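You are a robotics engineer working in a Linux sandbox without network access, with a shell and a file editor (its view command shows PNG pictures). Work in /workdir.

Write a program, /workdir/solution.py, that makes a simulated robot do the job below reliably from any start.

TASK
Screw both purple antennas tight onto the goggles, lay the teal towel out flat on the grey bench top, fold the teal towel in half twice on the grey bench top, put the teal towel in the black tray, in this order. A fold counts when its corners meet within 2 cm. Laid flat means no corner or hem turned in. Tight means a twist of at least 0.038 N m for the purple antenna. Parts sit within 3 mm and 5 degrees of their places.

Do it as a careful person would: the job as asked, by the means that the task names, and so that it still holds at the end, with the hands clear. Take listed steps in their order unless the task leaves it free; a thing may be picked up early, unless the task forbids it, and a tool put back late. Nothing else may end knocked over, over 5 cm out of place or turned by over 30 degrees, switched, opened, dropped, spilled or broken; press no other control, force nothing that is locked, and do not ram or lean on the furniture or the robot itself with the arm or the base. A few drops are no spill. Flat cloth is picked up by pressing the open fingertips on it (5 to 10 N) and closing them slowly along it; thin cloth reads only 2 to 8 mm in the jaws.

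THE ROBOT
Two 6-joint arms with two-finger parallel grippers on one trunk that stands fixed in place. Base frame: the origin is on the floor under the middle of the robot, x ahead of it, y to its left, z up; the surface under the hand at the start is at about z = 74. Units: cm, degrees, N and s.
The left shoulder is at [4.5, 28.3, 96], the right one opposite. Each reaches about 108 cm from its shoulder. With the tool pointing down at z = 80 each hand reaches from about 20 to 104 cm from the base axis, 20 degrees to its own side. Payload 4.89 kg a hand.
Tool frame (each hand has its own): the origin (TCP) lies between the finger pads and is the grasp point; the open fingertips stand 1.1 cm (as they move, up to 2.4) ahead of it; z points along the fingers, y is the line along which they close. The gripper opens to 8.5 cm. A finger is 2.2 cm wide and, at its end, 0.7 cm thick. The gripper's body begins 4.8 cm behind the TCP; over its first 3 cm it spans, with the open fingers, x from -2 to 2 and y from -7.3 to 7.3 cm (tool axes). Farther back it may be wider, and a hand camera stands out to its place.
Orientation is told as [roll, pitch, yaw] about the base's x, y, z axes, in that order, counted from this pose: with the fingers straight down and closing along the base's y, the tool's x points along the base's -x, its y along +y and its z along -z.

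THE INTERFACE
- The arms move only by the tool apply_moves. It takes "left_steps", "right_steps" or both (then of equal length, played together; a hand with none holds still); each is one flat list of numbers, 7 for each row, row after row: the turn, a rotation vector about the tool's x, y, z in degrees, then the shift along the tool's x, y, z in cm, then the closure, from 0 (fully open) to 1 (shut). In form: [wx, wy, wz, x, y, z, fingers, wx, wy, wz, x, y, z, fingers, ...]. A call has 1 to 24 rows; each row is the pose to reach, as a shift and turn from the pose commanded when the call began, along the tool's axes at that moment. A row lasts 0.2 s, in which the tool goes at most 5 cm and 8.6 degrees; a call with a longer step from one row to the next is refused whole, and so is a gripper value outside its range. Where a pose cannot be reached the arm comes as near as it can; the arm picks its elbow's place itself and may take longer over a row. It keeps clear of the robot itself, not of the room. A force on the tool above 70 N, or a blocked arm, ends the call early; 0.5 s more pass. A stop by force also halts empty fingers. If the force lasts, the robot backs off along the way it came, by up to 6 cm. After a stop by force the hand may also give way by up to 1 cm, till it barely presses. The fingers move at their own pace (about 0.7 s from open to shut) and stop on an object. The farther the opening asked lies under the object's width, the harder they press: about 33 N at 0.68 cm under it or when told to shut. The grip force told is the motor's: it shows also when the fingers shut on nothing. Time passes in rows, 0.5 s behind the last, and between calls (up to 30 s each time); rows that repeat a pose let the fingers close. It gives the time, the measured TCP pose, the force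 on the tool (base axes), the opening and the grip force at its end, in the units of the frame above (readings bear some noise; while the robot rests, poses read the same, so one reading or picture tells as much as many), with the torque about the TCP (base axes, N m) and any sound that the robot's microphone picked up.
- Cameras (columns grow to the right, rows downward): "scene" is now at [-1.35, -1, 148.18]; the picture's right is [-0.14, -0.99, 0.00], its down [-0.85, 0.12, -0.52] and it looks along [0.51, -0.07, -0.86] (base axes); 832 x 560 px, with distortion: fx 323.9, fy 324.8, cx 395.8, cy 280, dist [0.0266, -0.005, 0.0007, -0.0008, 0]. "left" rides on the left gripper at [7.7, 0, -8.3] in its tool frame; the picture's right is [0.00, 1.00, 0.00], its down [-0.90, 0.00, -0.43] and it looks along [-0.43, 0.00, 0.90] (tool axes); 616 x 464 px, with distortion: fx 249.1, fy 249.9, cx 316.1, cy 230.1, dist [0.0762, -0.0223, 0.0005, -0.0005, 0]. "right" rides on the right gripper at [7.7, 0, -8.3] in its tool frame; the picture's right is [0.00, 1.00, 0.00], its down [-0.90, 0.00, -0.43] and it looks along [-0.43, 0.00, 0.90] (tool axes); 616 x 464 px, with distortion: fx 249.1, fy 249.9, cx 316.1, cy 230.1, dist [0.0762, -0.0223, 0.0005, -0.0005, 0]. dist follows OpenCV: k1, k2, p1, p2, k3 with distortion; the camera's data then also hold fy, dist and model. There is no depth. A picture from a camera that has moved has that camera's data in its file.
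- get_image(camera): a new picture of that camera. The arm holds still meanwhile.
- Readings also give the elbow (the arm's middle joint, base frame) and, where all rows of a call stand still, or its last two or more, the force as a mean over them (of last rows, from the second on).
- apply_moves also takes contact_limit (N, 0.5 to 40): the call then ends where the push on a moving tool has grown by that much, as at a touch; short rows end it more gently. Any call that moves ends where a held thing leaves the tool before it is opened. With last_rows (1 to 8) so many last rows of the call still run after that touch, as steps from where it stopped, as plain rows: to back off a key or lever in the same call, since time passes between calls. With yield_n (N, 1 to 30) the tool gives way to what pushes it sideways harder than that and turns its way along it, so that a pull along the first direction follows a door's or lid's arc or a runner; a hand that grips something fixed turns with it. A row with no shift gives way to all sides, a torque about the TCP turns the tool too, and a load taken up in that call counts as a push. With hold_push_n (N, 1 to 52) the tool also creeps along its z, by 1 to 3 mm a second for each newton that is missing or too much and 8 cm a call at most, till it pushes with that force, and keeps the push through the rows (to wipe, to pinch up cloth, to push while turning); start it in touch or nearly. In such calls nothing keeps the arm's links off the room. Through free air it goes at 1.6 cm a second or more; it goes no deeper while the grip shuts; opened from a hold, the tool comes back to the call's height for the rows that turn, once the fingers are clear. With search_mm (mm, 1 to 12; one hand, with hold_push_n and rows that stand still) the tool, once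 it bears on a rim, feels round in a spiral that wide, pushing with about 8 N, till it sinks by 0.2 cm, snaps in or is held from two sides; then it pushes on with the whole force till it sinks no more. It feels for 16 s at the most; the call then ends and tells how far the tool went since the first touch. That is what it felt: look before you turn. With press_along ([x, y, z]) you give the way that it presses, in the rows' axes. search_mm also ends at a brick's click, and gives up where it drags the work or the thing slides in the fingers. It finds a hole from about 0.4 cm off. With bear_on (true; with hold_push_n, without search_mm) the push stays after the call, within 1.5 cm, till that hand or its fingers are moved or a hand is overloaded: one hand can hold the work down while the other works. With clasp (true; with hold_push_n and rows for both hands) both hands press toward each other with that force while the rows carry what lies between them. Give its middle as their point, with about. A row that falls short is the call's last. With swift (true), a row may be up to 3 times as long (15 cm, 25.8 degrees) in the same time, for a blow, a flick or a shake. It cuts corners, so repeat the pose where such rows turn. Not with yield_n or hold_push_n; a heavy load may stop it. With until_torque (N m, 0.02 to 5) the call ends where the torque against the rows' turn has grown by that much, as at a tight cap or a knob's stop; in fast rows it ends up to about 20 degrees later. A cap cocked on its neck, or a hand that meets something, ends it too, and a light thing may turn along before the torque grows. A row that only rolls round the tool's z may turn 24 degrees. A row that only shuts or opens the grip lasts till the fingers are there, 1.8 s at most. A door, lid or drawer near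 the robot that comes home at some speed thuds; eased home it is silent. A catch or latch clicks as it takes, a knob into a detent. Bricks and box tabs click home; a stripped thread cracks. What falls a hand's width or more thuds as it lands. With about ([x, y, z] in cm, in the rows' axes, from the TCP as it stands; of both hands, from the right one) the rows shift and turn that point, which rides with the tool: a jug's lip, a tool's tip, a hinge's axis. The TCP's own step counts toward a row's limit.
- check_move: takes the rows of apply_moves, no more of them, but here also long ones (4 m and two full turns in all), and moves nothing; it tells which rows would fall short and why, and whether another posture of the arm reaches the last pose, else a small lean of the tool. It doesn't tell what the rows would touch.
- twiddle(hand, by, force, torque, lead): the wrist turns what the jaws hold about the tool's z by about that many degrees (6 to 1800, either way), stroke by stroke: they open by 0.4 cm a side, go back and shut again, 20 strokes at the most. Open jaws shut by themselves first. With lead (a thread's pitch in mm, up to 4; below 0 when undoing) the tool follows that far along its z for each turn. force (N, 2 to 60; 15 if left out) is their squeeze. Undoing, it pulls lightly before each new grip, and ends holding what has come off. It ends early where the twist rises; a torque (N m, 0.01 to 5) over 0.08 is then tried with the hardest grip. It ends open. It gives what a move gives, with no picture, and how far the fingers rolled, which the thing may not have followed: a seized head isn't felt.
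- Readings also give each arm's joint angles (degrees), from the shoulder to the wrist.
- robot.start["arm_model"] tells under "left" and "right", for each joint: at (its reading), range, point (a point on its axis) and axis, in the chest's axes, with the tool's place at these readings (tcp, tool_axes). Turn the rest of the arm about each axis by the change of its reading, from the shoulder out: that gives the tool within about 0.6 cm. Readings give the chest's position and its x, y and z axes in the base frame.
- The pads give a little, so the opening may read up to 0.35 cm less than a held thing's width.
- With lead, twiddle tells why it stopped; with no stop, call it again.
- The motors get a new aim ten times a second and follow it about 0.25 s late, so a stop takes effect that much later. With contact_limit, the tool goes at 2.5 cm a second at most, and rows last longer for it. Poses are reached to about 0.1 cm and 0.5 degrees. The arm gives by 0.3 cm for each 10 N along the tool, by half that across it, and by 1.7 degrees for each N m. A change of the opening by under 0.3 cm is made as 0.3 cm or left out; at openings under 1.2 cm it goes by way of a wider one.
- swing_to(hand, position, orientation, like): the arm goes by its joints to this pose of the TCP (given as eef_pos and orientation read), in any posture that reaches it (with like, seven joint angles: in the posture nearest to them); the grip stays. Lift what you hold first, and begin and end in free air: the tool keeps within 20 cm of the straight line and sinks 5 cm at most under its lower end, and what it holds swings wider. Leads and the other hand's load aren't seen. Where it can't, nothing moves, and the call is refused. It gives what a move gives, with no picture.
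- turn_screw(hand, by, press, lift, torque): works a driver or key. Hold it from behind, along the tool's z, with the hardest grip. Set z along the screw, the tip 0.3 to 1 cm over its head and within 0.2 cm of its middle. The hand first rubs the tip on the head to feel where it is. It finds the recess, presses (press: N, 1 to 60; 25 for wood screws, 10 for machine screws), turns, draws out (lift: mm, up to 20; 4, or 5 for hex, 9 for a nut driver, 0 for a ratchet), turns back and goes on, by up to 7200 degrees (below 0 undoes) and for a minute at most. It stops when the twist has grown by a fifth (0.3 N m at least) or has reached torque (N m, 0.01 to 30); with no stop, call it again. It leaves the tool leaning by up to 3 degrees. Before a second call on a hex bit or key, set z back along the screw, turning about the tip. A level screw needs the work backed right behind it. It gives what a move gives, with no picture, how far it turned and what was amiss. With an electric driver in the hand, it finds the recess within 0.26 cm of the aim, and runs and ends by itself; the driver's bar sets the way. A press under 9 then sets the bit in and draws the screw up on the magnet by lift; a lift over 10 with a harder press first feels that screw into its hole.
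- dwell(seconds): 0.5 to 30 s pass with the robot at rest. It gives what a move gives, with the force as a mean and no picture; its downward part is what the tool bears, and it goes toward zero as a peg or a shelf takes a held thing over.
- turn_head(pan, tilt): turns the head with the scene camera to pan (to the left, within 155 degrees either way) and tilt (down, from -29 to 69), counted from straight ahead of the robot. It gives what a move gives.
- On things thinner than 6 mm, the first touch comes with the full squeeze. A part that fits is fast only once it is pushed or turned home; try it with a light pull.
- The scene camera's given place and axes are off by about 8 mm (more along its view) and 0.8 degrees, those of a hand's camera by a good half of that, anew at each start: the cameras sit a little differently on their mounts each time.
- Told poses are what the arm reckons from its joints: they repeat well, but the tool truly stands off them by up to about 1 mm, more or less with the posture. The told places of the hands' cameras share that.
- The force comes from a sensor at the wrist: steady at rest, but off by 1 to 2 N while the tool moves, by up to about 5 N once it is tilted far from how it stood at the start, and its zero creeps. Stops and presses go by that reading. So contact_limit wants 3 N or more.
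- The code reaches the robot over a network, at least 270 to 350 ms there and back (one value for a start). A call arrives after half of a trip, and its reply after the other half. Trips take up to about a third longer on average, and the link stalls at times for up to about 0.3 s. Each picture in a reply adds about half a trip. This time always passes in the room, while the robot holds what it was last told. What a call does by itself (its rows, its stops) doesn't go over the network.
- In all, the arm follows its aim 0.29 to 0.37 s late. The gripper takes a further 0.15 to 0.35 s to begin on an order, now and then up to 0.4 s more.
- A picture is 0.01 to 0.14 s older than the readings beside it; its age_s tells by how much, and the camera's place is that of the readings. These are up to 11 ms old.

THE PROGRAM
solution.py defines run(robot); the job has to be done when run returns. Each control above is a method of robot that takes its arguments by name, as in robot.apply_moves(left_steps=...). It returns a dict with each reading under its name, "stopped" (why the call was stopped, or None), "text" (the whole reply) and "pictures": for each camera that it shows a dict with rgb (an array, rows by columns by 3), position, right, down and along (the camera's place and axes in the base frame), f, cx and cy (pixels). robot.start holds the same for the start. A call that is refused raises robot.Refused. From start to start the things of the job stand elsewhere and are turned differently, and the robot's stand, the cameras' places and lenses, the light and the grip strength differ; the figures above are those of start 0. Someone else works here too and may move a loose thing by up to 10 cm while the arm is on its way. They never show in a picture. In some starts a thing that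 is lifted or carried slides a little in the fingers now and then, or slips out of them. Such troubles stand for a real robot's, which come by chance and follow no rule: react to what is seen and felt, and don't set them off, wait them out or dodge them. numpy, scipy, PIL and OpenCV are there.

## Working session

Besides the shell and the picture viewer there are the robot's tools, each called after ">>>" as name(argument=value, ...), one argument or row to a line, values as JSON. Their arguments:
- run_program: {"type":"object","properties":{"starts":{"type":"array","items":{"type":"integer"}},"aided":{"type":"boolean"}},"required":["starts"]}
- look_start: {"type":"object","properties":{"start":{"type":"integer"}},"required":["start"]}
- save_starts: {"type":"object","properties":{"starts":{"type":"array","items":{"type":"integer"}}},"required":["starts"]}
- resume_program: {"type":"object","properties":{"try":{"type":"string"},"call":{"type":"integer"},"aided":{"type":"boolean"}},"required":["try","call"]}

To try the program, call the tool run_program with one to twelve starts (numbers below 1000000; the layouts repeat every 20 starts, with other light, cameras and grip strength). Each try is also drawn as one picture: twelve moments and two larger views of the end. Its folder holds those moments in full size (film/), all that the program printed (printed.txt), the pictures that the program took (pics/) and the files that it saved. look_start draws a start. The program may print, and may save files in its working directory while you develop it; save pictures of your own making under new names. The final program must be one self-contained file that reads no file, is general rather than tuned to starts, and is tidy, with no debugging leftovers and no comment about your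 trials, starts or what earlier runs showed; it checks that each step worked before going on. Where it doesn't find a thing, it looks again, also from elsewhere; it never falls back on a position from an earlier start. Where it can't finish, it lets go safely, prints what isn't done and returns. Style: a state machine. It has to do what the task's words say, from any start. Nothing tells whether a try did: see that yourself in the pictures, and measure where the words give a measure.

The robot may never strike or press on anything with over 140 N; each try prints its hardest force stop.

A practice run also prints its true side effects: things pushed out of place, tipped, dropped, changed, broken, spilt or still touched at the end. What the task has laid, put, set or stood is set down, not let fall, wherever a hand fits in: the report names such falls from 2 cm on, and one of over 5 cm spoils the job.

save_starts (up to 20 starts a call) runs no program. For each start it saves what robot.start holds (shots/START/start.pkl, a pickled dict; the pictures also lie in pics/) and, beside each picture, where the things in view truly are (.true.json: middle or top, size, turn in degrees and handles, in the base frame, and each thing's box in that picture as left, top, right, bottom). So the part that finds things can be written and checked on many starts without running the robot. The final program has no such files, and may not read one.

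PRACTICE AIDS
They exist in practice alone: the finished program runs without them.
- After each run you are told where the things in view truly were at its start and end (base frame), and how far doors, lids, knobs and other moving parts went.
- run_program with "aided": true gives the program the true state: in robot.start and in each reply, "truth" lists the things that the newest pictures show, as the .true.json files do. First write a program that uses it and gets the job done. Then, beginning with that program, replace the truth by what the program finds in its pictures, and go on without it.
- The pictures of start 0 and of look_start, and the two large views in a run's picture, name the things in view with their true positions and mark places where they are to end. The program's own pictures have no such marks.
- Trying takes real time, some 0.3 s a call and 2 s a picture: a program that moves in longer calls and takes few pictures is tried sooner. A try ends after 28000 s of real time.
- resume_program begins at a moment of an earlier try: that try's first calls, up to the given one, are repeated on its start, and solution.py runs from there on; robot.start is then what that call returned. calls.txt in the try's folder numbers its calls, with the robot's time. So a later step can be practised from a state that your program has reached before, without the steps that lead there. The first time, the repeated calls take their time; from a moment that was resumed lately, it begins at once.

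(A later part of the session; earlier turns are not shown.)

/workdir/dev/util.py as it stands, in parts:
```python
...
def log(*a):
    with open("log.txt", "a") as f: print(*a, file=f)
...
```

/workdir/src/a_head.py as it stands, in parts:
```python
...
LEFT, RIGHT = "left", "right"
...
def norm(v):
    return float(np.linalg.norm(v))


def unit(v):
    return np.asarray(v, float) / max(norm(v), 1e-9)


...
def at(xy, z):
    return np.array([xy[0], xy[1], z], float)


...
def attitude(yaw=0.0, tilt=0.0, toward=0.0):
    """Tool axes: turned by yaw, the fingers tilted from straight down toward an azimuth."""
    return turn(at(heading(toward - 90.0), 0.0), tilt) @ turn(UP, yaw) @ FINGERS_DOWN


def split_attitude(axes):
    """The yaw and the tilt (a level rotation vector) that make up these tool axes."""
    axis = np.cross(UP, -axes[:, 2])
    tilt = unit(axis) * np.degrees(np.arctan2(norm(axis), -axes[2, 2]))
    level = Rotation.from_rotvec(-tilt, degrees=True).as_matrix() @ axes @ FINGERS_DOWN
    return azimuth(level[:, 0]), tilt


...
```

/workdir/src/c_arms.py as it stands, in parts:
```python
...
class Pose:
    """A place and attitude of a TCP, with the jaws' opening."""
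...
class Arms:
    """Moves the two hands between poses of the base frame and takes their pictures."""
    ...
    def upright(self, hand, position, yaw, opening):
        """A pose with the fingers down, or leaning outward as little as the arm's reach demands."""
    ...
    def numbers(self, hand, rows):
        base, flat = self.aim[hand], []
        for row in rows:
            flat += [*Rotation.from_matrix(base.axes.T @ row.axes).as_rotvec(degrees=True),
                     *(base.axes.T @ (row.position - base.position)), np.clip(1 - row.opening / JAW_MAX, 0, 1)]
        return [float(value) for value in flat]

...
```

```bash
cd /workdir; cat dev/f2.py dev/util.py
```

```text
def corners_now(A): return np.array(tw(A)[0])
class Rep:
    def __init__(s, A, origin, way, across):
        c = corners_now(A); s.A, s.o, s.w, s.a = A, origin, way, across
        u = (c[:, :2] - origin) @ way; i = np.argsort(-u); lo = sorted(i[:2], key=lambda k: c[k, 2]); hi = sorted(i[2:], key=lambda k: -c[k, 2])
        s.order = [lo[0], lo[1], hi[0], hi[1]]
    def __call__(s, name):
        c = corners_now(s.A); log(name, " ".join("%s(%.1f %.1f %.1f)" % (n, (c[i, :2] - s.o) @ s.w, (c[i, :2] - s.o) @ s.a, c[i, 2] - 74) for n, i in zip("CDBA", s.order)), "max %.1f" % spatial.distance.pdist(c[:, :2]).max(), tw(s.A)[1:], "F %.1f" % norm(s.A.force(LEFT)))
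def twist_fold(W, frame, twist, slack, back, low, length=TOWEL_SHORT, hands=HANDS, bite=1.0):
    arms, site = W.arms, W.site
    k = W.right_end(frame, length)
    corners = {h: c for h, c in ((LEFT, corner_of(frame, k)), (RIGHT, corner_of(frame, k + 1))) if h in hands}
    yaws = {hand: azimuth(corner.inward) for hand, corner in corners.items()}
    way, across = unit(frame[k - 1] - frame[k] + frame[(k + 2) % 4] - frame[(k + 1) % 4]), unit(frame[(k + 1) % 4] - frame[k])
    rep = Rep(arms, frame[k - 1], way, across); rep("START")
    W.pinch(corners, yaws, 2, bite); rep("GRIP")
    first = {hand: arms.aim[hand].position[:2] for hand in corners}
    sense = np.sign(np.cross(way, across)); q = length / TOWEL_SHORT
    def arc(stations):
        arms.move({hand: [arms.upright(hand, at(first[hand] + shift - (hand == RIGHT) * slack * min(1, 2 * part) * across, W.height(clearance)), yaws[hand] + SIDE[hand] * sense * twist * part, 0.0)
                          for shift, clearance, part in stations] for hand in corners}, step=2.5)
        W.confirm(corners)
    arc([(2 * q * way, 5.5 * q, 0.1), (6 * q * way, 10.0 * q, 0.3), (11 * q * way, 12.5 * q, 0.5), (16 * q * way, 11.5 * q, 0.7), ((length - 9) * way, 9.0, 1.0)])
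    tip = Towel(arms.view(LEFT), site.z + 2 * CLOTH).corner_near(corner_of(frame, k - 1)).tip; rep("MID")
    end = tip - back * way + 0.7 * across - first[LEFT]
    arc([(end - 2.5 * way, low + 3.5, 1), (end, low, 1)]); arms.view(LEFT); rep("SET")
    W.release(corners); rep("FOLD2"); arms.view(LEFT)
    return rep
def wide_pinch(W, hand, place, yaw, opening=8.5, layers=4, push=7):
    arms = W.arms; floor = W.site.z + tip_length(opening); free = arms.force(hand)[2]
    arms.move({hand: [Pose(at(place, z), attitude(yaw), opening) for z in (floor + 12, floor + 6, floor + 2.5)]}, step=3.0)
    for _ in range(5):
        arms.play({hand: [arms.aim[hand]] * 4}, hold_push_n=push)
        if arms.force(hand)[2] - free > 3: break
    log("  pressed %.2f %.1f" % (arms.aim[hand].position[2] - floor, arms.force(hand)[2] - free))
    W.shut([hand], opening); log("  width", arms.width(hand))
def spread_out(W, hand, floor_z, opening=8.5, sink=0.6):
    arms = W.arms; p = arms.aim[hand]
    ws = np.arange(1.3, opening + 0.01, 0.6)
    arms.play({hand: [p.but(at(p.position, floor_z + sink + tip_length(b)), opening=w) for b, w in zip([0, 0] + list(ws), list(ws) + [opening] * 2)]})
    log("  spread F", arms.force(hand)); arms.move({hand: arms.aim[hand].but(shift=14 * UP)})
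def twist_fold2(W, frame, twist=90, rtwist=0, slack=4.5, short=6.5, back=0.3, low=1.2, length=TOWEL_SHORT, bite=1.0, side=0.3, pics=True):
    arms, site = W.arms, W.site
    k = W.right_end(frame, length)
    corners = {LEFT: corner_of(frame, k), RIGHT: corner_of(frame, k + 1)}
    yaws = {hand: azimuth(corner.inward) for hand, corner in corners.items()}
    way, across = unit(frame[k - 1] - frame[k] + frame[(k + 2) % 4] - frame[(k + 1) % 4]), unit(frame[(k + 1) % 4] - frame[k])
    rep = Rep(arms, frame[k - 1], way, across); rep("START")
    W.pinch(corners, yaws, 2, bite); rep("GRIP")
    first = {hand: arms.aim[hand].position[:2] for hand in corners}
    sense = np.sign(np.cross(way, across))
    def lp(shift, clearance, part): return arms.upright(LEFT, at(first[LEFT] + shift, W.height(clearance)), yaws[LEFT] + sense * twist * part, 0.0)
    def rp(run, clearance, inward, part): return arms.upright(RIGHT, at(first[RIGHT] + run * way - inward * across, W.height(clearance)), yaws[RIGHT] - sense * rtwist * part, 0.0)
    arms.move({LEFT: [lp(u * way, c, p) for u, c, p in ((2, 5.5, 0), (6, 10, 0.1), (11, 12.5, 0.35), (16, 11.5, 0.7), (20, 9, 1))],
               RIGHT: [rp(u, c, slack * s, p) for u, c, s, p in ((2, 5.5, 0.1, 0), (6, 10, 0.4, 0.1), (11, 12.5, 0.8, 0.35), (16, 11.5, 1, 0.7), (20, 9, 1, 1))]}, step=2.5)
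    W.confirm(HANDS)
    tip = Towel(arms.view(LEFT), site.z + 2 * CLOTH).corner_near(corner_of(frame, k - 1)).tip; rep("MID")
    end = tip - back * way + side * across - first[LEFT]
    arms.move({LEFT: lp(end - 4 * way, 5.5, 1), RIGHT: rp(length - 0.7 - short, 4.0, slack, 1)}, step=2.0); rep("RSET")
    W.release([RIGHT])
    if pics: arms.view(RIGHT)
    rep("RFREE")
    arms.move({LEFT: [lp(end - 1.5 * way, low + 2, 1), lp(end, low, 1)]}, step=1.5); rep("SET")
    W.release([LEFT]); rep("FOLD2")
    if pics: arms.view(LEFT)
    return rep
def twist_fold3(W, frame, twist=90, back=0.3, low=1.2, side=0.0, length=TOWEL_SHORT, bite=1.0, hold=(8.0, 5.5, 6.0), fin=((8.0, 2.5, 6.0), (7.0, 1.5, 3.5)), pics=True):
    arms, site = W.arms, W.site
    k = W.right_end(frame, length)
    corners = {LEFT: corner_of(frame, k), RIGHT: corner_of(frame, k + 1)}
    yaws = {hand: azimuth(corner.inward) for hand, corner in corners.items()}
    way, across = unit(frame[k - 1] - frame[k] + frame[(k + 2) % 4] - frame[(k + 1) % 4]), unit(frame[(k + 1) % 4] - frame[k])
    rep = Rep(arms, frame[k - 1], way, across); rep("START")
    W.pinch(corners, yaws, 2, bite); rep("GRIP")
    first = {hand: arms.aim[hand].position[:2] for hand in corners}
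    sense = np.sign(np.cross(way, across))
    def lp(shift, clearance, part): return arms.upright(LEFT, at(first[LEFT] + shift, W.height(clearance)), yaws[LEFT] + sense * twist * part, 0.0)
    def rp(short, inward, clearance): return arms.upright(RIGHT, at(first[RIGHT] + (length - 0.7 - short) * way - inward * across, W.height(clearance)), yaws[RIGHT], 0.0)
    arms.move({LEFT: [lp(u * way, c, p) for u, c, p in ((2, 5.5, 0), (6, 10, 0.1), (11, 12.5, 0.35), (16, 11.5, 0.7), (20, 9, 1))],
               RIGHT: [rp(28.7 - u, hold[1] * s, c) for u, c, s in ((2, 5.5, 0.1), (6, 10, 0.4), (11, 12.5, 0.7), (15, 11.5, 0.9), (18, 10, 1))]}, step=2.5)
    W.confirm(HANDS)
    tip = Towel(arms.view(LEFT), site.z + 2 * CLOTH).corner_near(corner_of(frame, k - 1)).tip; rep("MID")
    end = tip - back * way + side * across - first[LEFT]
    arms.move({LEFT: [lp(end - 4 * way, 5.5, 1), lp(end - 1.5 * way, low + 2, 1), lp(end, low, 1)], RIGHT: rp(*hold)}, step=2.0); rep("SET")
    W.release([LEFT]); rep("LFREE")
    if pics: arms.view(LEFT)
    arms.move({RIGHT: [rp(*s) for s in fin]}, step=1.2); rep("RSET")
    if pics: arms.view(LEFT)
    W.release([RIGHT]); rep("FOLD2")
    if pics: arms.view(LEFT)
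    return rep
def stow2(W, frame, rep, bite=2.2, low=1.0, pics=True):
    arms, site = W.arms, W.site
    k = int(np.argmin(np.linalg.norm(frame - rep.o, axis=1)))
    corner, diagonal = corner_of(frame, k), frame[(k + 2) % 4] - frame[k]
    long_side = max((frame[(k + 1) % 4] - frame[k], frame[k - 1] - frame[k]), key=norm)
    turning = wrap(site.tray_heading + 180.0 - azimuth(long_side))
    trail = heading(azimuth(diagonal) + turning); length = norm(diagonal)
    end = site.tray - (length / 2 - 0.5 - bite) * trail
    yaw = arms.easier_yaw(RIGHT, corner.tip, azimuth(corner.inward), end, turning)
    arms.move(W.park(LEFT))
    W.pinch({RIGHT: corner}, {RIGHT: yaw}, 4, bite)
    rep.o, rep.w, rep.a = arms.aim[RIGHT].position[:2], corner.inward, heading(azimuth(corner.inward) + 90); rep("SGRIP")
    if pics: arms.view(RIGHT)
    here, start = arms.aim[RIGHT].position[:2], end + (length - 4 - bite) * trail
    def pose(place, clearance, angle): return arms.upright(RIGHT, at(place, W.height(clearance)), angle, 0.0)
    arms.move({RIGHT: [pose(here + 0.3 * diagonal, 0.6 * length, yaw), pose(here + 0.5 * diagonal, length + 12, yaw),
                       pose(start, length + 12, yaw + turning), pose(start, length + 1, yaw + turning)]}, step=3.5)
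    W.confirm([RIGHT])
    arms.move({RIGHT: [pose(start - 6 * trail, length - 6, yaw + turning), pose(end + 3 * trail, 4.5, yaw + turning), pose(end, low, yaw + turning)]}, step=2.5)
    rep.o, rep.w, rep.a = end, trail, heading(azimuth(trail) + 90)
    rep("STOWED"); W.release([RIGHT]); rep("FREE")
    arms.move({RIGHT: arms.upright(RIGHT, at(site.tray - (3, 0), 102), 0, 8.5)}); arms.view(RIGHT)
def stow3(W, frame, rep, depth=3.0, opening=8.5, sink=0.5, pics=True, slant=0.0):
    arms, site = W.arms, W.site
    k = int(np.argmin(np.linalg.norm(frame - rep.o, axis=1)))
    corner, diagonal = corner_of(frame, k), frame[(k + 2) % 4] - frame[k]
    long_side = max((frame[(k + 1) % 4] - frame[k], frame[k - 1] - frame[k]), key=norm)
    turning = wrap(site.tray_heading + 180.0 - azimuth(long_side))
    trail = heading(azimuth(diagonal) + turning); length = norm(diagonal)
    end = site.tray - (length / 2 - 2.0 - depth) * trail
    yaw = arms.easier_yaw(RIGHT, corner.tip, azimuth(corner.inward) + 90, end, turning)
    arms.move(W.park(LEFT))
    rep.o, rep.w, rep.a = corner.tip + depth * corner.inward, corner.inward, heading(azimuth(corner.inward) + 90); rep("BEFORE")
    wide_pinch(W, RIGHT, rep.o, yaw, opening); rep("SGRIP")
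    if pics: arms.view(RIGHT)
    here, start = arms.aim[RIGHT].position[:2], end + (length - 8) * trail
    def pose(place, clearance, angle): return arms.upright(RIGHT, at(place, W.height(clearance)), angle, 0.0)
    arms.move({RIGHT: [pose(here + 0.3 * diagonal, 0.5 * length, yaw), pose(here + 0.5 * diagonal, length + 8, yaw),
                       pose(start, length + 8, yaw + turning), pose(start, length - 3, yaw + turning)]}, step=3.5)
    W.confirm([RIGHT])
    arms.move({RIGHT: [pose(start - 6 * trail, length - 10, yaw + turning), pose(end + 3 * trail, 4.5, yaw + turning), pose(end, 1.8, yaw + turning)]}, step=2.5)
    rep.o, rep.w, rep.a = end, heading(azimuth(corner.inward) + turning), heading(azimuth(corner.inward) + turning + 90)
    rep("STOWED")
    if pics: arms.view(RIGHT)
    spread_out(W, RIGHT, 74.4, opening, sink); rep("FREE")
    arms.move({RIGHT: arms.upright(RIGHT, at(site.tray - (3, 0), 102), 0, 8.5)}); arms.view(RIGHT)
def lean_pinch(W, corners, leans, layers, bites):
    """pinch with each tool leaning toward the cloth"""
    arms = W.arms; opening = 5.8
    yaws = {h: azimuth(c.inward) for h, c in corners.items()}
    arms.move({h: arms.upright(h, at(c.tip + c.inward, W.site.z + 13), yaws[h], opening) for h, c in corners.items()})
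    corners = {h: Towel(arms.view(h), W.site.z + layers * CLOTH).corner_near(c) for h, c in corners.items()}
    axes = {h: attitude(yaws[h], leans[h], yaws[h]) for h in corners}
    def pose(h, spot, w, order=None, roll=0):
        return Pose(spot - axes[h] @ (PAD_HALF_WIDTH * (leans[h] > 0), 0, tip_length(w)), turn(axes[h][:, 2], roll) @ axes[h], w if order is None else order)
    spots = {h: at(c.tip + bites[h] * c.inward, W.site.z) for h, c in corners.items()}
    arms.move({h: [pose(h, spots[h] + z * UP, opening) for z in (8, 5)] for h in corners}, step=3.0); arms.rest()
    free = {h: arms.force(h)[2] for h in corners}
    arms.move({h: pose(h, spots[h] + 0.35 * UP, opening) for h in corners}, step=2.0)
    for _ in range(6):
        need = [h for h in corners if arms.force(h)[2] - free[h] < 4.5]
        if not need: break
        for h in need: spots[h] = spots[h] - 0.15 * UP
        arms.play({h: [pose(h, spots[h] + 0.35 * UP, opening)] * 2 for h in corners})
    log("  pressed", ["%.2f %.1f" % (spots[h][2] + 0.35 - 74, arms.force(h)[2] - free[h]) for h in corners])
    for _ in range(4):
        widths = [*np.arange(max(map(arms.width, corners)) - 0.45, 1.2, -0.45), *[0.0] * 5]
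        rolls = [0.1 * (-1) ** k for k in range(len(widths) - 1)] + [0.0]
        if not arms.play({h: [pose(h, spots[h] + 0.35 * UP, b, w, r) for b, w, r in zip([opening] + widths, widths, rolls)] for h in corners}): break
    for _ in range(3):
        if not arms.play({h: [arms.aim[h].but(shift=rise * UP, opening=0.0) for rise in (1.0, 2.5)] for h in corners}): break
    arms.note(arms.reading, list(corners)); W.confirm(corners); log("  widths", [arms.width(h) for h in corners])
    return corners
def lean_fold(W, frame, first=35, last=75, inset=2.7, high=4.5, slack=1.5, short=6.5, length=TOWEL_SHORT, pics=True):
    arms, site = W.arms, W.site
    k = W.right_end(frame, length)
    corners = {LEFT: corner_of(frame, k), RIGHT: corner_of(frame, k + 1)}
    way, across = unit(frame[k - 1] - frame[k] + frame[(k + 2) % 4] - frame[(k + 1) % 4]), unit(frame[(k + 1) % 4] - frame[k])
    rep = Rep(arms, frame[k - 1], way, across); rep("START")
    corners = lean_pinch(W, corners, {LEFT: first, RIGHT: 0}, 2, {LEFT: 1.2 if first else 1.0, RIGHT: 1.0}); rep("GRIP")
    held = arms.aim[LEFT]; grip = held.axes.T @ (at(corners[LEFT].tip + 0.4 * corners[LEFT].inward, site.z + 2.5 + 0.3) - held.position)
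    c = corners_now(arms); log("  grip", grip.round(1), [(held.axes.T @ (c[i] - held.position)).round(1) for i in rep.order[2:]])
    r0 = arms.aim[RIGHT]; inward = unit(across - way); axis = at(across, 0) * np.sign(np.cross(way, across))
    y0 = azimuth(corners[LEFT].inward); y1 = y0 + wrap(azimuth(-inward) - y0)
    final = attitude(y1, last, azimuth(inward)); rot = Rotation.from_matrix(final @ held.axes.T).as_rotvec()
    def lp(place, z, part):
        ax = Rotation.from_rotvec(rot * part).as_matrix() @ held.axes
        return Pose(at(place, site.z + z) - ax @ grip, ax, 0.0)
    def rp(run, clearance, inn): return arms.upright(RIGHT, at(r0.position[:2] + run * way - inn * across, W.height(clearance)), arms.yaw(RIGHT), 0.0)
    t0 = corners[LEFT].tip
    arms.move({LEFT: [lp(t0 + u * way + v * across, z, p) for u, v, z, p in ((2, 0.4, 6, 0.2), (6, 0.6, 10.5, 0.45), (11, 0.9, 13, 0.7), (16, 1.2, 12.5, 0.9), (21, 1.5, 10, 1))],
               RIGHT: [rp(u, c, slack * s) for u, c, s in ((2, 5.5, 0.1), (6, 10, 0.4), (11, 12.5, 0.8), (16, 11.5, 1), (20, 9, 1))]}, step=2.5)
    W.confirm(HANDS); rep("MID")
    tip = frame[k - 1]
    if pics: arms.view(LEFT)
    end = tip + inset * inward
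    arms.move({LEFT: lp(end - 1.5 * way, high + 2.5, 1), RIGHT: rp(length - 0.7 - short, 4.0, slack)}, step=2.0); rep("RSET")
    W.release([RIGHT]); rep("RFREE")
    arms.move({LEFT: lp(end, high, 1)}, step=1.5); rep("SET")
    if pics: arms.view(LEFT)
    arms.jaws({LEFT: 7.0}, rows=4); rep("OPEN")
    p = arms.aim[LEFT]; arms.move({LEFT: [p.but(shift=at(-3 * inward, 3)), p.but(shift=at(-3 * inward, 12))]}); rep("FOLD2")
    if pics: arms.view(LEFT)
    return rep
def stow4(W, frame, rep, inside=1.8, deep=2.0, opening=8.5, sink=1.0, pics=True):
    arms, site = W.arms, W.site
    k = int(np.argmin(np.linalg.norm(frame - rep.o, axis=1)))
    short_side, long_side = sorted((frame[(k + 1) % 4] - frame[k], frame[k - 1] - frame[k]), key=norm)
    along, side = unit(long_side), unit(short_side)
    turning = wrap(site.tray_heading + 180.0 - azimuth(along))
    trail, lateral = heading(azimuth(along) + turning), heading(azimuth(side) + turning); length = norm(long_side)
    off = inside + opening / 2
    end = site.tray - (length / 2 - deep) * trail - (norm(short_side) / 2 - off) * lateral
    yaw = arms.easier_yaw(RIGHT, frame[k], azimuth(along), end, turning)
    arms.move(W.park(LEFT))
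    rep.o, rep.w, rep.a = frame[k] + deep * along + off * side, along, side; rep("BEFORE")
    wide_pinch(W, RIGHT, rep.o, yaw, opening); rep("SGRIP")
    if pics: arms.view(RIGHT)
    here, start = arms.aim[RIGHT].position[:2], end + (length - 6) * trail
    def pose(place, clearance, angle): return arms.upright(RIGHT, at(place, W.height(clearance)), angle, 0.0)
    arms.move({RIGHT: [pose(here + 0.3 * long_side, 0.6 * length, yaw), pose(here + 0.5 * long_side, length + 10, yaw),
                       pose(start, length + 10, yaw + turning), pose(start, length + 1, yaw + turning)]}, step=3.5)
    W.confirm([RIGHT]); rep.o, rep.w, rep.a = end, trail, lateral; rep("HANG")
    if pics: arms.view("scene")
    arms.move({RIGHT: [pose(start - 6 * trail, length - 7, yaw + turning), pose(end + 3 * trail, 4.5, yaw + turning), pose(end, 2.0, yaw + turning)]}, step=2.5)
    rep("STOWED")
    if pics: arms.view(RIGHT)
    spread_out(W, RIGHT, 74.4, opening, sink); rep("FREE")
    arms.move({RIGHT: arms.upright(RIGHT, at(site.tray - (3, 0), 102), 0, 8.5)}); arms.view(RIGHT)
def slide(W, frame, shift):
    arms = W.arms; m = frame.mean(axis=0); sp = {LEFT: m + (0, 10), RIGHT: m - (0, 10)}
    arms.move({h: [Pose(at(p, z), attitude(0), 6.0) for z in (90, 80, 77.2)] for h, p in sp.items()})
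    arms.play({h: [arms.aim[h]] * 6 for h in HANDS}, hold_push_n=4)
    arms.play(arms.paths({h: arms.aim[h].but(shift=at(shift, 0)) for h in HANDS}, 1.5))
    arms.move({h: arms.aim[h].but(shift=12 * UP) for h in HANDS})
    return W.look(m + shift).frame()

# ---- dev helpers
import pickle, os
def things(r, name):
    return [o for o in r.get("truth", []) if o["name"] == name]
def log(*a):
    with open("log.txt", "a") as f: print(*a, file=f)
def brief(A, h):
    r = A.reading
    return "t %.1f %s %s F %s w %.2f gf %.1f %s" % (r["t"], r[h + "_eef_pos"], r[h + "_orientation"], r[h + "_ft_force"], r[h + "_gripper_width"], r[h + "_grasp_force"], (r["stopped"] or "")[:150])
def tw(A):
    t = things(A.reading, "teal towel")
    return (t[0]["own_corners"], t[0]["lies_open"], t[0]["top_z"]) if t else None
def calib(A, h):
    A.note(A.robot.dwell(seconds=0.5)); p = A.measured(h)
    A.mount[h], q = fit_mount(A.view(h), p.position, p.axes, A.width(h)); log("mount", h, A.mount[h].round(2), q)
def pinch(A, spots, w=3.5, push=7, rows=8):
    A.move({h: Pose(at(p, 84), attitude(y), w) for h, (p, y) in spots.items()})
    A.move({h: A.aim[h].but(at(p, 74 + tip_length(w) + 1.8)) for h, (p, y) in spots.items()}, step=2.5)
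    A.play({h: [A.aim[h]] * 7 for h in spots}, hold_push_n=push)
    if A.jaws(dict.fromkeys(spots, 0), rows, hold_push_n=push): A.jaws(dict.fromkeys(spots, 0), hold_push_n=push)
    for h in spots: log("  closed", brief(A, h))
class TrueSite:
    def __init__(self, s0):
        b = things(s0, "grey bench top")[0]["top"]; self.z = 74.0; pts = []
        for o in things(s0, "video goggles") + things(s0, "antenna holder"):
            u = heading(o["yaw"]); v = heading(o["yaw"] + 90)
            pts += [np.array(o["centre"][:2]) + o["size"][0] / 2 * np.cos(a) * u + o["size"][1] / 2 * np.sin(a) * v for a in np.linspace(0, 6.28, 40)]
        self.obstacles = np.array(pts); self.front = b[0] - 34.2; self.near = max(b[0] - 34.2 + 3.5, 37.0); self.right = self.obstacles[:, 1].max() + 10
        self.tray = np.array([b[0] - 16, b[1] - 67.8]); self.tray_heading = 0.0
        self.parking = {LEFT: (42, 50), RIGHT: (45, min(-28, self.right - 35))}
    def clearance(self, p):
        return np.linalg.norm(self.obstacles - p, axis=1).min()
```

```bash
cd /workdir; cat dev/e16.py dev/e17.py dev/build.sh dev/last.sh dev/lg.sh dev/crop.py dev/mont.py dev/lookpics.py dev/load.py
```

```text
def run(robot):
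    global VAR, BITE, SHARP, SBITE, DELTA, MODE, TOE
    A = Arms(robot); s0 = robot.start
    gg = things(s0, "video goggles")[0]["centre"]; VAR = int(abs(gg[0] * 10 + gg[1] * 10)) % 12
    BITE = 0.6; SHARP = 0.9; SBITE = 1.6; DELTA = 1.0; MODE = (0, 1, 2, 1)[VAR % 4]; TOE = (20, 35)[VAR // 4 % 2]
    site = TrueSite(s0); W = TowelWork(A, site); log("variant", VAR, "mode", MODE, "toe", TOE, site.near, site.right)
    calib(A, LEFT); calib(A, RIGHT)
    place = np.array(things(s0, "teal towel")[0]["centre"][:2]); stage = 0; lays = 0; fails = 0
    for it in range(10):
        try:
            if A.reading["t"] > 260 and stage == 0: print("slow"); return
            t = W.look(place); f = t.frame(); sd = np.sort(sides_of(f)); place = np.array([site.near + 15, site.right + 22])
            log("STATE", stage, "t %.0f" % A.reading["t"], "sides", sides_of(f).round(1), "misfit %.1f creased %.1f area %.0f" % (t.misfit(f), t.creased(f), t.area), [round(h[0], 2) for h in t.long_hems()])
            if stage == 1: oc = W.fold_again(f); stage = 2; continue
            if stage == 2:
                W.stow(f, oc); A.move({RIGHT: A.upright(RIGHT, at(site.tray, 100), 0, 8.5)}); A.view(RIGHT); log("END", tw(A)); print("done", VAR); return
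            flat = sd[0] > 28.3 and sd[2] > 41.8 and t.misfit(f) < 1.4 and t.creased(f) < 2
            if flat or (lays >= 2 and t.area > 1200): W.fold_once(f); stage = 1; continue
            if t.area > 1100:
                d = t.distance(f); k = min((k for k in range(4) if sides_of(f)[k] > 35), key=lambda k: max(d[k], d[(k + 1) % 4], 1.3) - 0.05 * sides_of(f)[k]); log('  corner gaps', d.round(1), k)
                W.lay_flat(corner_of(f, k), corner_of(f, k + 1)); lays += 1; continue
            hems = [h for h in t.long_hems() if h[0] > 0.6]
            if hems:
                best = max(hems, key=lambda h: h[0] - 0.01 * (abs(h[1].angle - 90) + abs(h[2].angle - 90)))
                W.lay_flat(best[1], best[2]); lays += 1; continue
            c = W.free_corner(t)
            for k in range(3):
                c, n = W.draw_out(c, 0.8 if k else 1.5)
                if n > (45 if k else 48): break
                W.release([LEFT]); A.move(W.park(RIGHT))
            W.lay_diagonal(c)
        except Setback as e:
            log("SETBACK", e, brief(A, LEFT), brief(A, RIGHT)); A.view("scene"); fails += 1
            if fails > 1 or stage: print("setback", stage, str(e)[:40]); return
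            hs = [h for h in HANDS if W.holds(h)]
            if hs: A.play(A.paths({h: A.upright(h, at(A.aim[h].position, 78), A.yaw(h), 0) for h in hs}, 4))
            A.jaws(dict.fromkeys(HANDS, 5)); A.play(A.paths({h: A.aim[h].but(at(A.aim[h].position, 95)) for h in HANDS}, 4))
BITE, SHARP = 0.6, 0.9
class S: z = 74.0; parking = {LEFT: (42, 50), RIGHT: (45, -30)}; near = 37; right = 4.2; tray = np.array([48.9, -41.8]); tray_heading = 0.0
def run(robot):
    A = Arms(robot); W = TowelWork(A, S); calib(A, LEFT); calib(A, RIGHT)
    f = Towel(A.view(LEFT), 74.6).frame()
    f = slide(W, f, np.array([12.0, -4.0])); rep = lean_fold(W, f, last=55, inset=3.3, high=4.8)
    t = W.look(f.mean(axis=0))
#!/bin/bash
# build.sh experiment.py... : library + dev helpers + experiment
cd /workdir; cat src/[a-y]_*.py dev/util.py $(for f in "$@"; do echo dev/$f; done) > solution.py; python3 -m py_compile solution.py; date
#!/bin/bash
cd /workdir; date; d=$(ls -d runs/* | tail -1); echo $d; grep -vE "^(LOOK|PINCH|mount|PQ|  shut)" $d/log.txt | cut -c1-${2:-200}; python3 dev/crop.py v/a.png ${3:-5} ${4:-310} $(ls $d/pics/*.png | tail -$1)
#!/bin/bash
# lg.sh run start [width]: compact log
sed -e "s/array(//g; s/np.float64(//g; s/the commanded pose.*//; s/, /,/g; s/'//g" /workdir/runs/$1_start$2/log.txt | grep -v "^mount" | cut -c1-${3:-200}
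import cv2,numpy as np,sys,os
# crop.py out cols size files... : crops round the teal blob
out,cols,sz=sys.argv[1],int(sys.argv[2]),int(sys.argv[3]); ims=[]
for f in sys.argv[4:]:
    im=cv2.imread(f); b,g,r=[im[...,k].astype(int) for k in range(3)]; m=(g-r>30)&(b-r>25)
    if m.sum()>100:
        ys,xs=np.nonzero(m); x0,x1,y0,y1=*np.percentile(xs,[.2,99.8]),*np.percentile(ys,[.2,99.8]); h=int(max(x1-x0,y1-y0)/2+12)
        im=cv2.getRectSubPix(im,(2*h,2*h),((x0+x1)/2,(y0+y1)/2))
    im=cv2.resize(im,(sz,sz),interpolation=cv2.INTER_CUBIC)
    cv2.putText(im,(f.split("_start")[-1].split("/")[0]+":" if "_start" in f else "")+os.path.basename(f)[:-4],(3,14),0,0.5,(0,255,255),1); ims.append(im)
while len(ims)%cols: ims.append(ims[0]*0)
cv2.imwrite(out,np.vstack([np.hstack(ims[i:i+cols]) for i in range(0,len(ims),cols)]))
import cv2,glob,numpy as np,sys,os
# usage: mont.py out cols scale files...
out,cols,sc=sys.argv[1],int(sys.argv[2]),float(sys.argv[3])
ims=[]
for f in sys.argv[4:]:
    im=cv2.imread(f); im=cv2.resize(im,(int(616*sc),int(464*sc)),interpolation=cv2.INTER_AREA)
    cv2.putText(im,(f.split("_start")[-1].split("/")[0]+":" if "_start" in f else "")+os.path.basename(f)[:-4],(3,14),0,0.5,(0,255,255),1); ims.append(im)
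while len(ims)%cols: ims.append(ims[0]*0)
cv2.imwrite(out,np.vstack([np.hstack(ims[i:i+cols]) for i in range(0,len(ims),cols)]))
import sys,glob,json,os
# lookpics.py run starts idx : the idx-th picture taken from the look height by the left camera
for s in sys.argv[2].split(','):
    fs=[f for f in sorted(glob.glob(f'/workdir/runs/{sys.argv[1]}_start{s}/pics/*_left.png'),key=lambda f:int(os.path.basename(f).split('_')[0])) if not os.path.basename(f).startswith('000')][1:]
    def z(f):
        d=json.load(open(f[:-4]+'.json')); d=d['camera'] if isinstance(d.get('camera'),dict) else d; return d['position'][2]
    fs=[f for f in fs if z(f)>115]
    for i in sys.argv[3].split(','):
        i=int(i); print(fs[i] if -len(fs)<=i<len(fs) else '/workdir/v/black.png')
import glob, json, sys, os, pickle
import numpy as np, cv2
from PIL import Image
G = {}
for f in sorted(glob.glob('/workdir/src/[a-y]_*.py')): exec(open(f).read(), G)
G['log'] = print
globals().update({k: v for k, v in G.items() if not k.startswith('__')})
def picture(path):
    d = json.load(open(path[:-4] + '.json')); d = d.get('camera', d) if isinstance(d.get('camera'), dict) else d
    d['rgb'] = np.array(Image.open(path).convert('RGB')); return d
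def pics(run, s):
    return sorted(f for f in glob.glob(f'/workdir/runs/{run}_start{s}/pics/*.png') if not os.path.basename(f).startswith('000'))
def mounts(run, s):
    m = {}
    for l in open(f'/workdir/runs/{run}_start{s}/log.txt'):
        if l.startswith('mount'): m[l.split()[1]] = np.array(l.split('[')[1].split(']')[0].split(), float)
    return m
def view_of(path):
    run, s = path.split('/runs/')[1].split('/')[0].split('_start'); cam = path[:-4].split('_')[-1]
    return View(picture(path), mounts(run, s).get(cam))
```

```bash
cd /workdir; cat > dev/t3.py <<'E'
import pickle,json,glob,numpy as np
for s in range(20):
    T={}
    for f in glob.glob(f'shots/{s}/pics/*.true.json'):
        d=json.load(open(f)); d=d['things'] if isinstance(d,dict) and 'things' in d else d
        for o in d: T.setdefault(o['name'],[]); (o['centre'] if 'centre' in o else o['top']) in [p.get('centre',p.get('top')) for p in T[o['name']]] or T[o['name']].append(o)
    g=T['video goggles'][0]; h=T['antenna holder'][0]; b=T['grey bench top'][0]
    print(s,'bench',b['top'][:2],'gog',g['centre'][:2],g['yaw'],'hold',h['centre'][:2],h['yaw'],'ant',[(a['centre'],a.get('yaw')) for k in T if 'purple' in k for a in T[k]], 'tw',T['teal towel'][0]['centre'][:2])
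print(json.dumps(T)[:3000])
E
python3 dev/t3.py; cat runs/027_start8/log.txt | cut -c1-220; ls runs | tail -3
```

```text
0 bench [54.9, 26.0] gog [31.5, -10.3] 123.0 hold [48.9, -19.0] -90.0 ant [([56.8, -22.8, 74.8], 45.0), ([51.7, -28.4, 74.8], 152.0)] tw [47.5, 4.2]
1 bench [59.9, 11.0] gog [41.7, -35.2] 88.0 hold [53.9, -34.0] -90.0 ant [([50.4, -43.4, 74.8], 168.0), ([33.3, -27.5, 74.8], -95.0)] tw [51.1, -10.5]
2 bench [69.9, 31.0] gog [49.7, -9.7] -178.0 hold [62.3, -10.2] -90.0 ant [([64.6, -17.9, 74.8], 125.0), ([64.9, -11.2, 75.5], -130.0)] tw [53.7, 11.9]
3 bench [64.9, 16.0] gog [45.1, -24.2] 64.0 hold [58.9, -29.0] -90.0 ant [([64.5, -30.9, 74.8], -63.0), ([68.3, -25.8, 74.8], 150.0)] tw [61.2, -1.1]
4 bench [69.9, 16.0] gog [49.9, -23.1] -72.0 hold [63.9, -29.0] -90.0 ant [([71.1, -24.3, 74.8], -41.0), ([69.8, -29.9, 74.8], -108.0)] tw [56.0, -4.2]
5 bench [54.9, 26.0] gog [35.6, -13.6] 94.0 hold [48.9, -19.0] -90.0 ant [([55.2, -10.1, 74.8], 104.0), ([58.2, -19.3, 74.8], -164.0)] tw [47.8, 11.7]
6 bench [54.9, 26.0] gog [35.1, -13.2] -1.0 hold [48.9, -19.0] -90.0 ant [([56.4, -17.9, 74.8], -121.0), ([54.5, -13.9, 74.8], -132.0)] tw [47.1, 2.4]
7 bench [64.9, 21.0] gog [40.3, -16.4] -66.0 hold [58.9, -24.0] -90.0 ant [([61.2, -15.4, 74.8], -148.0), ([63.6, -30.1, 74.8], 36.0)] tw [56.4, -2.0]
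8 bench [64.9, 26.0] gog [43.9, -14.4] 91.0 hold [60.7, -17.4] -88.0 ant [([68.0, -19.1, 74.8], -11.0), ([59.5, -23.6, 75.4], 4.0)] tw [51.7, 3.7]
9 bench [64.9, 26.0] gog [41.3, -12.8] 125.0 hold [58.9, -19.0] -90.0 ant [([65.5, -11.7, 74.8], -101.0), ([65.2, -23.1, 74.8], -47.0)] tw [59.8, 7.8]
10 bench [69.9, 21.0] gog [47.6, -18.3] -73.0 hold [63.9, -24.0] -90.0 ant [([70.5, -28.8, 74.8], 92.0), ([62.9, -32.0, 74.8], -2.0)] tw [59.3, 8.0]
11 bench [69.9, 11.0] gog [46.4, -28.5] -39.0 hold [63.9, -34.0] -90.0 ant [([67.4, -41.8, 74.8], 39.0), ([60.3, -33.3, 74.8], 178.0)] tw [56.3, -2.4]
12 bench [54.9, 31.0] gog [30.9, -9.5] 79.0 hold [48.9, -14.0] -90.0 ant [([51.4, -3.9, 74.8], 28.0), ([52.3, -22.7, 74.8], -109.0)] tw [51.4, 15.7]
13 bench [64.9, 21.0] gog [43.9, -18.8] 122.0 hold [58.9, -24.0] -90.0 ant [([66.5, -29.8, 74.8], 18.0), ([67.0, -21.3, 74.8], 93.0)] tw [55.8, 8.0]
14 bench [74.9, 11.0] gog [49.6, -26.7] 130.0 hold [68.9, -34.0] -90.0 ant [([78.3, -28.1, 74.8], -80.0), ([61.1, -37.1, 74.8], 40.0)] tw [68.0, -9.2]
15 bench [54.9, 21.0] gog [31.9, -14.1] 59.0 hold [48.9, -24.0] -90.0 ant [([37.7, -31.7, 74.8], -1.0), ([30.6, -32.5, 74.8], 91.0)] tw [50.1, 7.8]
16 bench [59.9, 11.0] gog [39.0, -25.7] 105.0 hold [53.9, -34.0] -90.0 ant [([56.0, -24.4, 74.8], -120.0), ([48.7, -41.6, 74.8], 94.0)] tw [45.8, -9.3]
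17 bench [59.9, 21.0] gog [35.4, -25.6] 1.0 hold [53.9, -24.0] -90.0 ant [([46.6, -14.6, 74.8], 60.0), ([57.6, -21.0, 74.8], 7.0)] tw [53.0, -1.1]
18 bench [69.9, 11.0] gog [53.7, -29.3] -86.0 hold [63.9, -34.0] -90.0 ant [([69.8, -25.4, 74.8], -149.0), ([70.2, -30.8, 74.8], -133.0)] tw [63.6, -0.2]
19 bench [74.9, 31.0] gog [55.5, -4.1] 6.0 hold [68.9, -14.0] -90.0 ant [([47.3, -15.0, 74.8], -129.0), ([76.9, -23.5, 74.8], -114.0)] tw [61.7, 16.2]
{"video goggles": [{"name": "video goggles", "centre": [55.5, -4.1, 76.6], "size": [17.2, 11.9, 5.2], "yaw": 6.0, "tilt": 0, "foot_top_z": [74.0, 79.2], "box": [403, 252, 447, 307]}], "purple antenna": [{"name": "purple antenna", "centre": [47.3, -15.0, 74.8], "size": [1.7, 1.6, 4.6], "yaw": -129.0, "tilt": 87, "foot_top_z": [73.9, 75.7], "box": [457, 301, 471, 314]}, {"name": "purple antenna", "centre": [76.9, -23.5, 74.8], "size": [1.7, 1.6, 4.6], "yaw": -114.0, "tilt": 87, "foot_top_z": [73.9, 75.7], "box": [480, 225, 488, 237]}], "teal towel": [{"name": "teal towel", "centre": [61.7, 16.2, 76.4], "corners": [[53.9, 8.2, 74.9], [69.1, 8.8, 75.9], [65.7, 26.5, 74.7], [57.8, 31.1, 74.3]], "top_z": 81.0, "own_corners": [[60.7, 19.0, 74.3], [54.9, 6.8, 74.7], [67.4, 7.8, 78.3], [57.8, 31.1, 74.3]], "lies_open": 0.23, "box": [306, 232, 391, 285]}], "grey bench top": [{"name": "grey bench top", "top": [74.9, 31.0, 74.0], "size": [164.4, 68.4], "yaw": -90.0}], "black tray": [{"name": "black tray", "top": [58.9, -36.8, 74.4], "size": [21.0, 28.0], "yaw": -90.0}, {"name": "black tray", "centre": [58.9, -36.8, 75.7], "size": [22.0, 29.0, 3.5], "yaw": -90.0, "tilt": 0, "foot_top_z": [74.0, 77.5], "box": [493, 234, 595, 324]}], "antenna holder": [{"name": "antenna holder", "centre": [68.9, -14.0, 74.9], "size": [11.0, 4.0, 1.8], "yaw":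 -90.0, "tilt": 0, "foot_top_z": [74.0, 75.8], "box": [438, 242, 474, 255]}]}
mount left [-0.68  0.47 -0.06  0.04 -0.09 -0.55] 0.5333333333333333
mount right [ 0.4   0.46  0.04 -0.03 -0.02 -0.12] 0.6
LOOK [67.9 15.1] ([[57.6, 0.9, 74.9], [57.3, 29.5, 75.1], [56.9, 29.7, 74.3], [57.4, 0.0, 74.3]], 0.52, 75.7)
START C(0.1 0.2 0.3) D(-0.1 0.6 1.1) B(-28.7 0.5 0.9) A(-29.6 0.3 0.3) max 29.7 (0.52, 75.7) F 0.7
  pressed ['-0.10 5.2', '-0.10 5.3']
  widths [0.4, 0.47]
GRIP C(-0.3 -0.0 0.3) D(-0.4 0.3 1.0) B(-28.9 1.3 3.2) A(-29.5 0.6 2.7) max 29.1 (0.49, 78.5) F 2.4
  grip [1.6 0.1 1.6] [array([ 0.8, -0.1,  1.6]), array([1.9, 0. , 1.5])]
MID C(-0.3 -0.0 0.3) D(-0.4 0.3 1.1) B(-8.1 1.3 9.5) A(-8.2 1.4 10.2) max 7.9 (0.28, 84.2) F 5.6
RSET C(-0.2 -0.0 0.3) D(-0.3 0.3 1.1) B(-3.5 2.0 6.7) A(-3.5 2.0 7.4) max 3.8 (0.26, 81.4) F 3.7
RFREE C(-0.2 -0.0 0.3) D(-0.3 0.3 1.1) B(-3.5 2.0 6.7) A(-3.5 2.0 7.3) max 3.8 (0.26, 81.3) F 3.3
SET C(0.3 0.1 0.2) D(0.3 0.3 0.8) B(-2.0 2.1 4.3) A(-2.0 2.2 4.9) max 3.1 (0.26, 79.1) F 3.1
OPEN C(0.4 0.1 0.3) D(0.4 0.3 1.0) B(-1.7 -0.1 4.8) A(-3.5 -0.1 6.2) max 4.0 (0.26, 80.2) F 2.6
FOLD2 C(0.4 0.1 0.3) D(0.4 0.3 0.9) B(-0.6 -1.7 0.9) A(-1.8 -1.6 2.0) max 3.0 (0.27, 77.5) F 3.6
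LOOK [66.8 23. ] ([[55.0, 28.9, 74.9], [57.0, 30.0, 74.9], [56.8, 30.0, 74.3], [55.1, 27.7, 76.0]], 0.27, 77.5)
025_start8
026_start8
027_start8
```

```bash
cd /workdir; cp src/g_towel.py dev/g_towel_old.py; cat > dev/e18.py <<'E'
def run(robot):
    A = Arms(robot); way, across = np.array([0, 1.0]), np.array([1.0, 0])
    first = True
    for y in (-4, 1, 6, 12, 20):
        for x in (45, 48, 51, 54, 57):
            t0 = np.array([x, y], float); inward = unit(across - way)
            a0 = attitude(45, 35, 45); final = attitude(135, 55, -45); rot = Rotation.from_matrix(final @ a0.T).as_rotvec(); grip = np.array([1.6, 0, 1.6])
            def lp(u, v, z, p):
                ax = Rotation.from_rotvec(rot * p).as_matrix() @ a0
                return Pose(at(t0 + u * way + v * across, 74 + z) - ax @ grip, ax, 0)
            L = [Pose(at(t0, 87), attitude(45), 0)] + [lp(*s) for s in ((0, 0, 0.3, 0), (2, .4, 6, .2), (6, .6, 10.5, .45), (11, .9, 13.5, .7), (16, 1.3, 14.3, .9), (21, 1.8, 13, 1), (25.5, 2.2, 9.5, 1), (27.3, 2.3, 4.8, 1))]
            try: R = [A.upright(RIGHT, at(t0 + (21, u + 0.7), 76.4 + c), 135, 0) for u, c in ((0, 10), (0, 0), (2, 5.5), (6, 10), (11, 12.5), (16, 12.5), (20, 10), (22.5, 5), (22.5, 4))]
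            except Setback: log(x, y, "reach"); continue
            r = robot.check_move(left_steps=A.numbers(LEFT, L), right_steps=A.numbers(RIGHT, R))
            if first: log(r.keys()); first = False
            log(x, y, "tilt %.0f" % norm(split_attitude(R[-1].axes)[1]), r["text"][:500].replace("\n", " | "))
E
dev/build.sh e18.py
```

```text
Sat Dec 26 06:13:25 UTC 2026
```

>>> run_program(
  starts=[0],
)

```text
start 0: the program ran to its end; ended at 8 s after 22 calls; force stops 0; side effects: none; picture: runs/028_start0/film.png
truly, at the start (base frame, cm): video goggles middle [31.5, -10.3, 76.6], turned 123.0 degrees; purple antenna middle [56.8, -22.8, 74.8], turned 45.0 degrees; purple antenna middle [51.7, -28.4, 74.8], turned 152.0 degrees; teal towel middle [47.5, 4.2, 76.1], its own corners [[45.8, 6.1, 74.3], [38.9, -5.5, 74.7], [64.9, 5.4, 74.3], [40.1, 15.3, 75.2]], 32% lying open; grey bench top top [54.9, 26.0, 74.0], turned -90.0 degrees; black tray top [38.9, -41.8, 74.4], turned -90.0 degrees; antenna holder middle [48.9, -19.0, 74.9], turned -90.0 degrees; black tray middle [38.9, -41.8, 75.7], turned -90.0 degrees
truly, at the end (base frame, cm): video goggles middle [31.5, -10.3, 76.6], turned 123.0 degrees; purple antenna middle [56.8, -22.8, 74.8], turned 45.0 degrees; purple antenna middle [51.7, -28.4, 74.8], turned 152.0 degrees; teal towel middle [47.5, 4.2, 76.1], its own corners [[45.8, 6.1, 74.3], [38.9, -5.5, 74.7], [64.9, 5.4, 74.3], [40.1, 15.3, 75.2]], 32% lying open; grey bench top top [54.9, 26.0, 74.0], turned -90.0 degrees; black tray top [38.9, -41.8, 74.4], turned -90.0 degrees; antenna holder middle [48.9, -19.0, 74.9], turned -90.0 degrees; black tray middle [38.9, -41.8, 75.7], turned -90.0 degrees
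```

```bash
cd /workdir; cut -c1-330 runs/028_start0/log.txt
```

```text
dict_keys(['stopped', 'text', 'left hand would fall short', 'pictures'])
45 -4 tilt 0 left hand would fall short: row 8, 9 (row 8: the arm would meet the robot's body; short by 1.9 cm and 0.0 degrees; no clear posture reaches the last pose from here; it does with the tool turned by [-3.0, -12.0, 9.0] degrees about the base axes)
48 -4 tilt 0 every row is in reach
51 -4 tilt 0 every row is in reach
54 -4 tilt 5 every row is in reach
57 -4 tilt 10 every row is in reach
45 1 tilt 0 left hand would fall short: row 7, 8, 9 (row 7: the arm would meet the robot's body; short by 2.8 cm and 7.0 degrees; no clear posture reaches the last pose from here; it does with the tool turned by [-12.0, -3.0, -9.0] degrees about the base axes)
48 1 tilt 5 every row is in reach
51 1 tilt 10 every row is in reach
54 1 tilt 15 every row is in reach
57 1 tilt 20 every row is in reach
45 6 tilt 10 left hand would fall short: row 7, 8, 9 (row 7: the arm would meet the robot's body; short by 5.1 cm and 13.0 degrees; no clear posture reaches the last pose from here; it does with the tool turned by [-12.0, -3.0, -9.0] degrees about the base axes)
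48 6 tilt 15 every row is in reach
51 6 tilt 20 every row is in reach
54 6 tilt 25 every row is in reach
57 6 tilt 30 every row is in reach
45 12 tilt 20 left hand would fall short: row 7, 8, 9 (row 7: the arm would meet the robot's body; short by 5.2 cm and 13.0 degrees; another posture of the arm reaches the last pose)
48 12 tilt 25 every row is in reach
51 12 tilt 30 every row is in reach
54 12 tilt 40 every row is in reach
57 12 tilt 55 every row is in reach
45 20 tilt 45 every row is in reach
48 20 reach
51 20 reach
54 20 reach
57 20 reach
```

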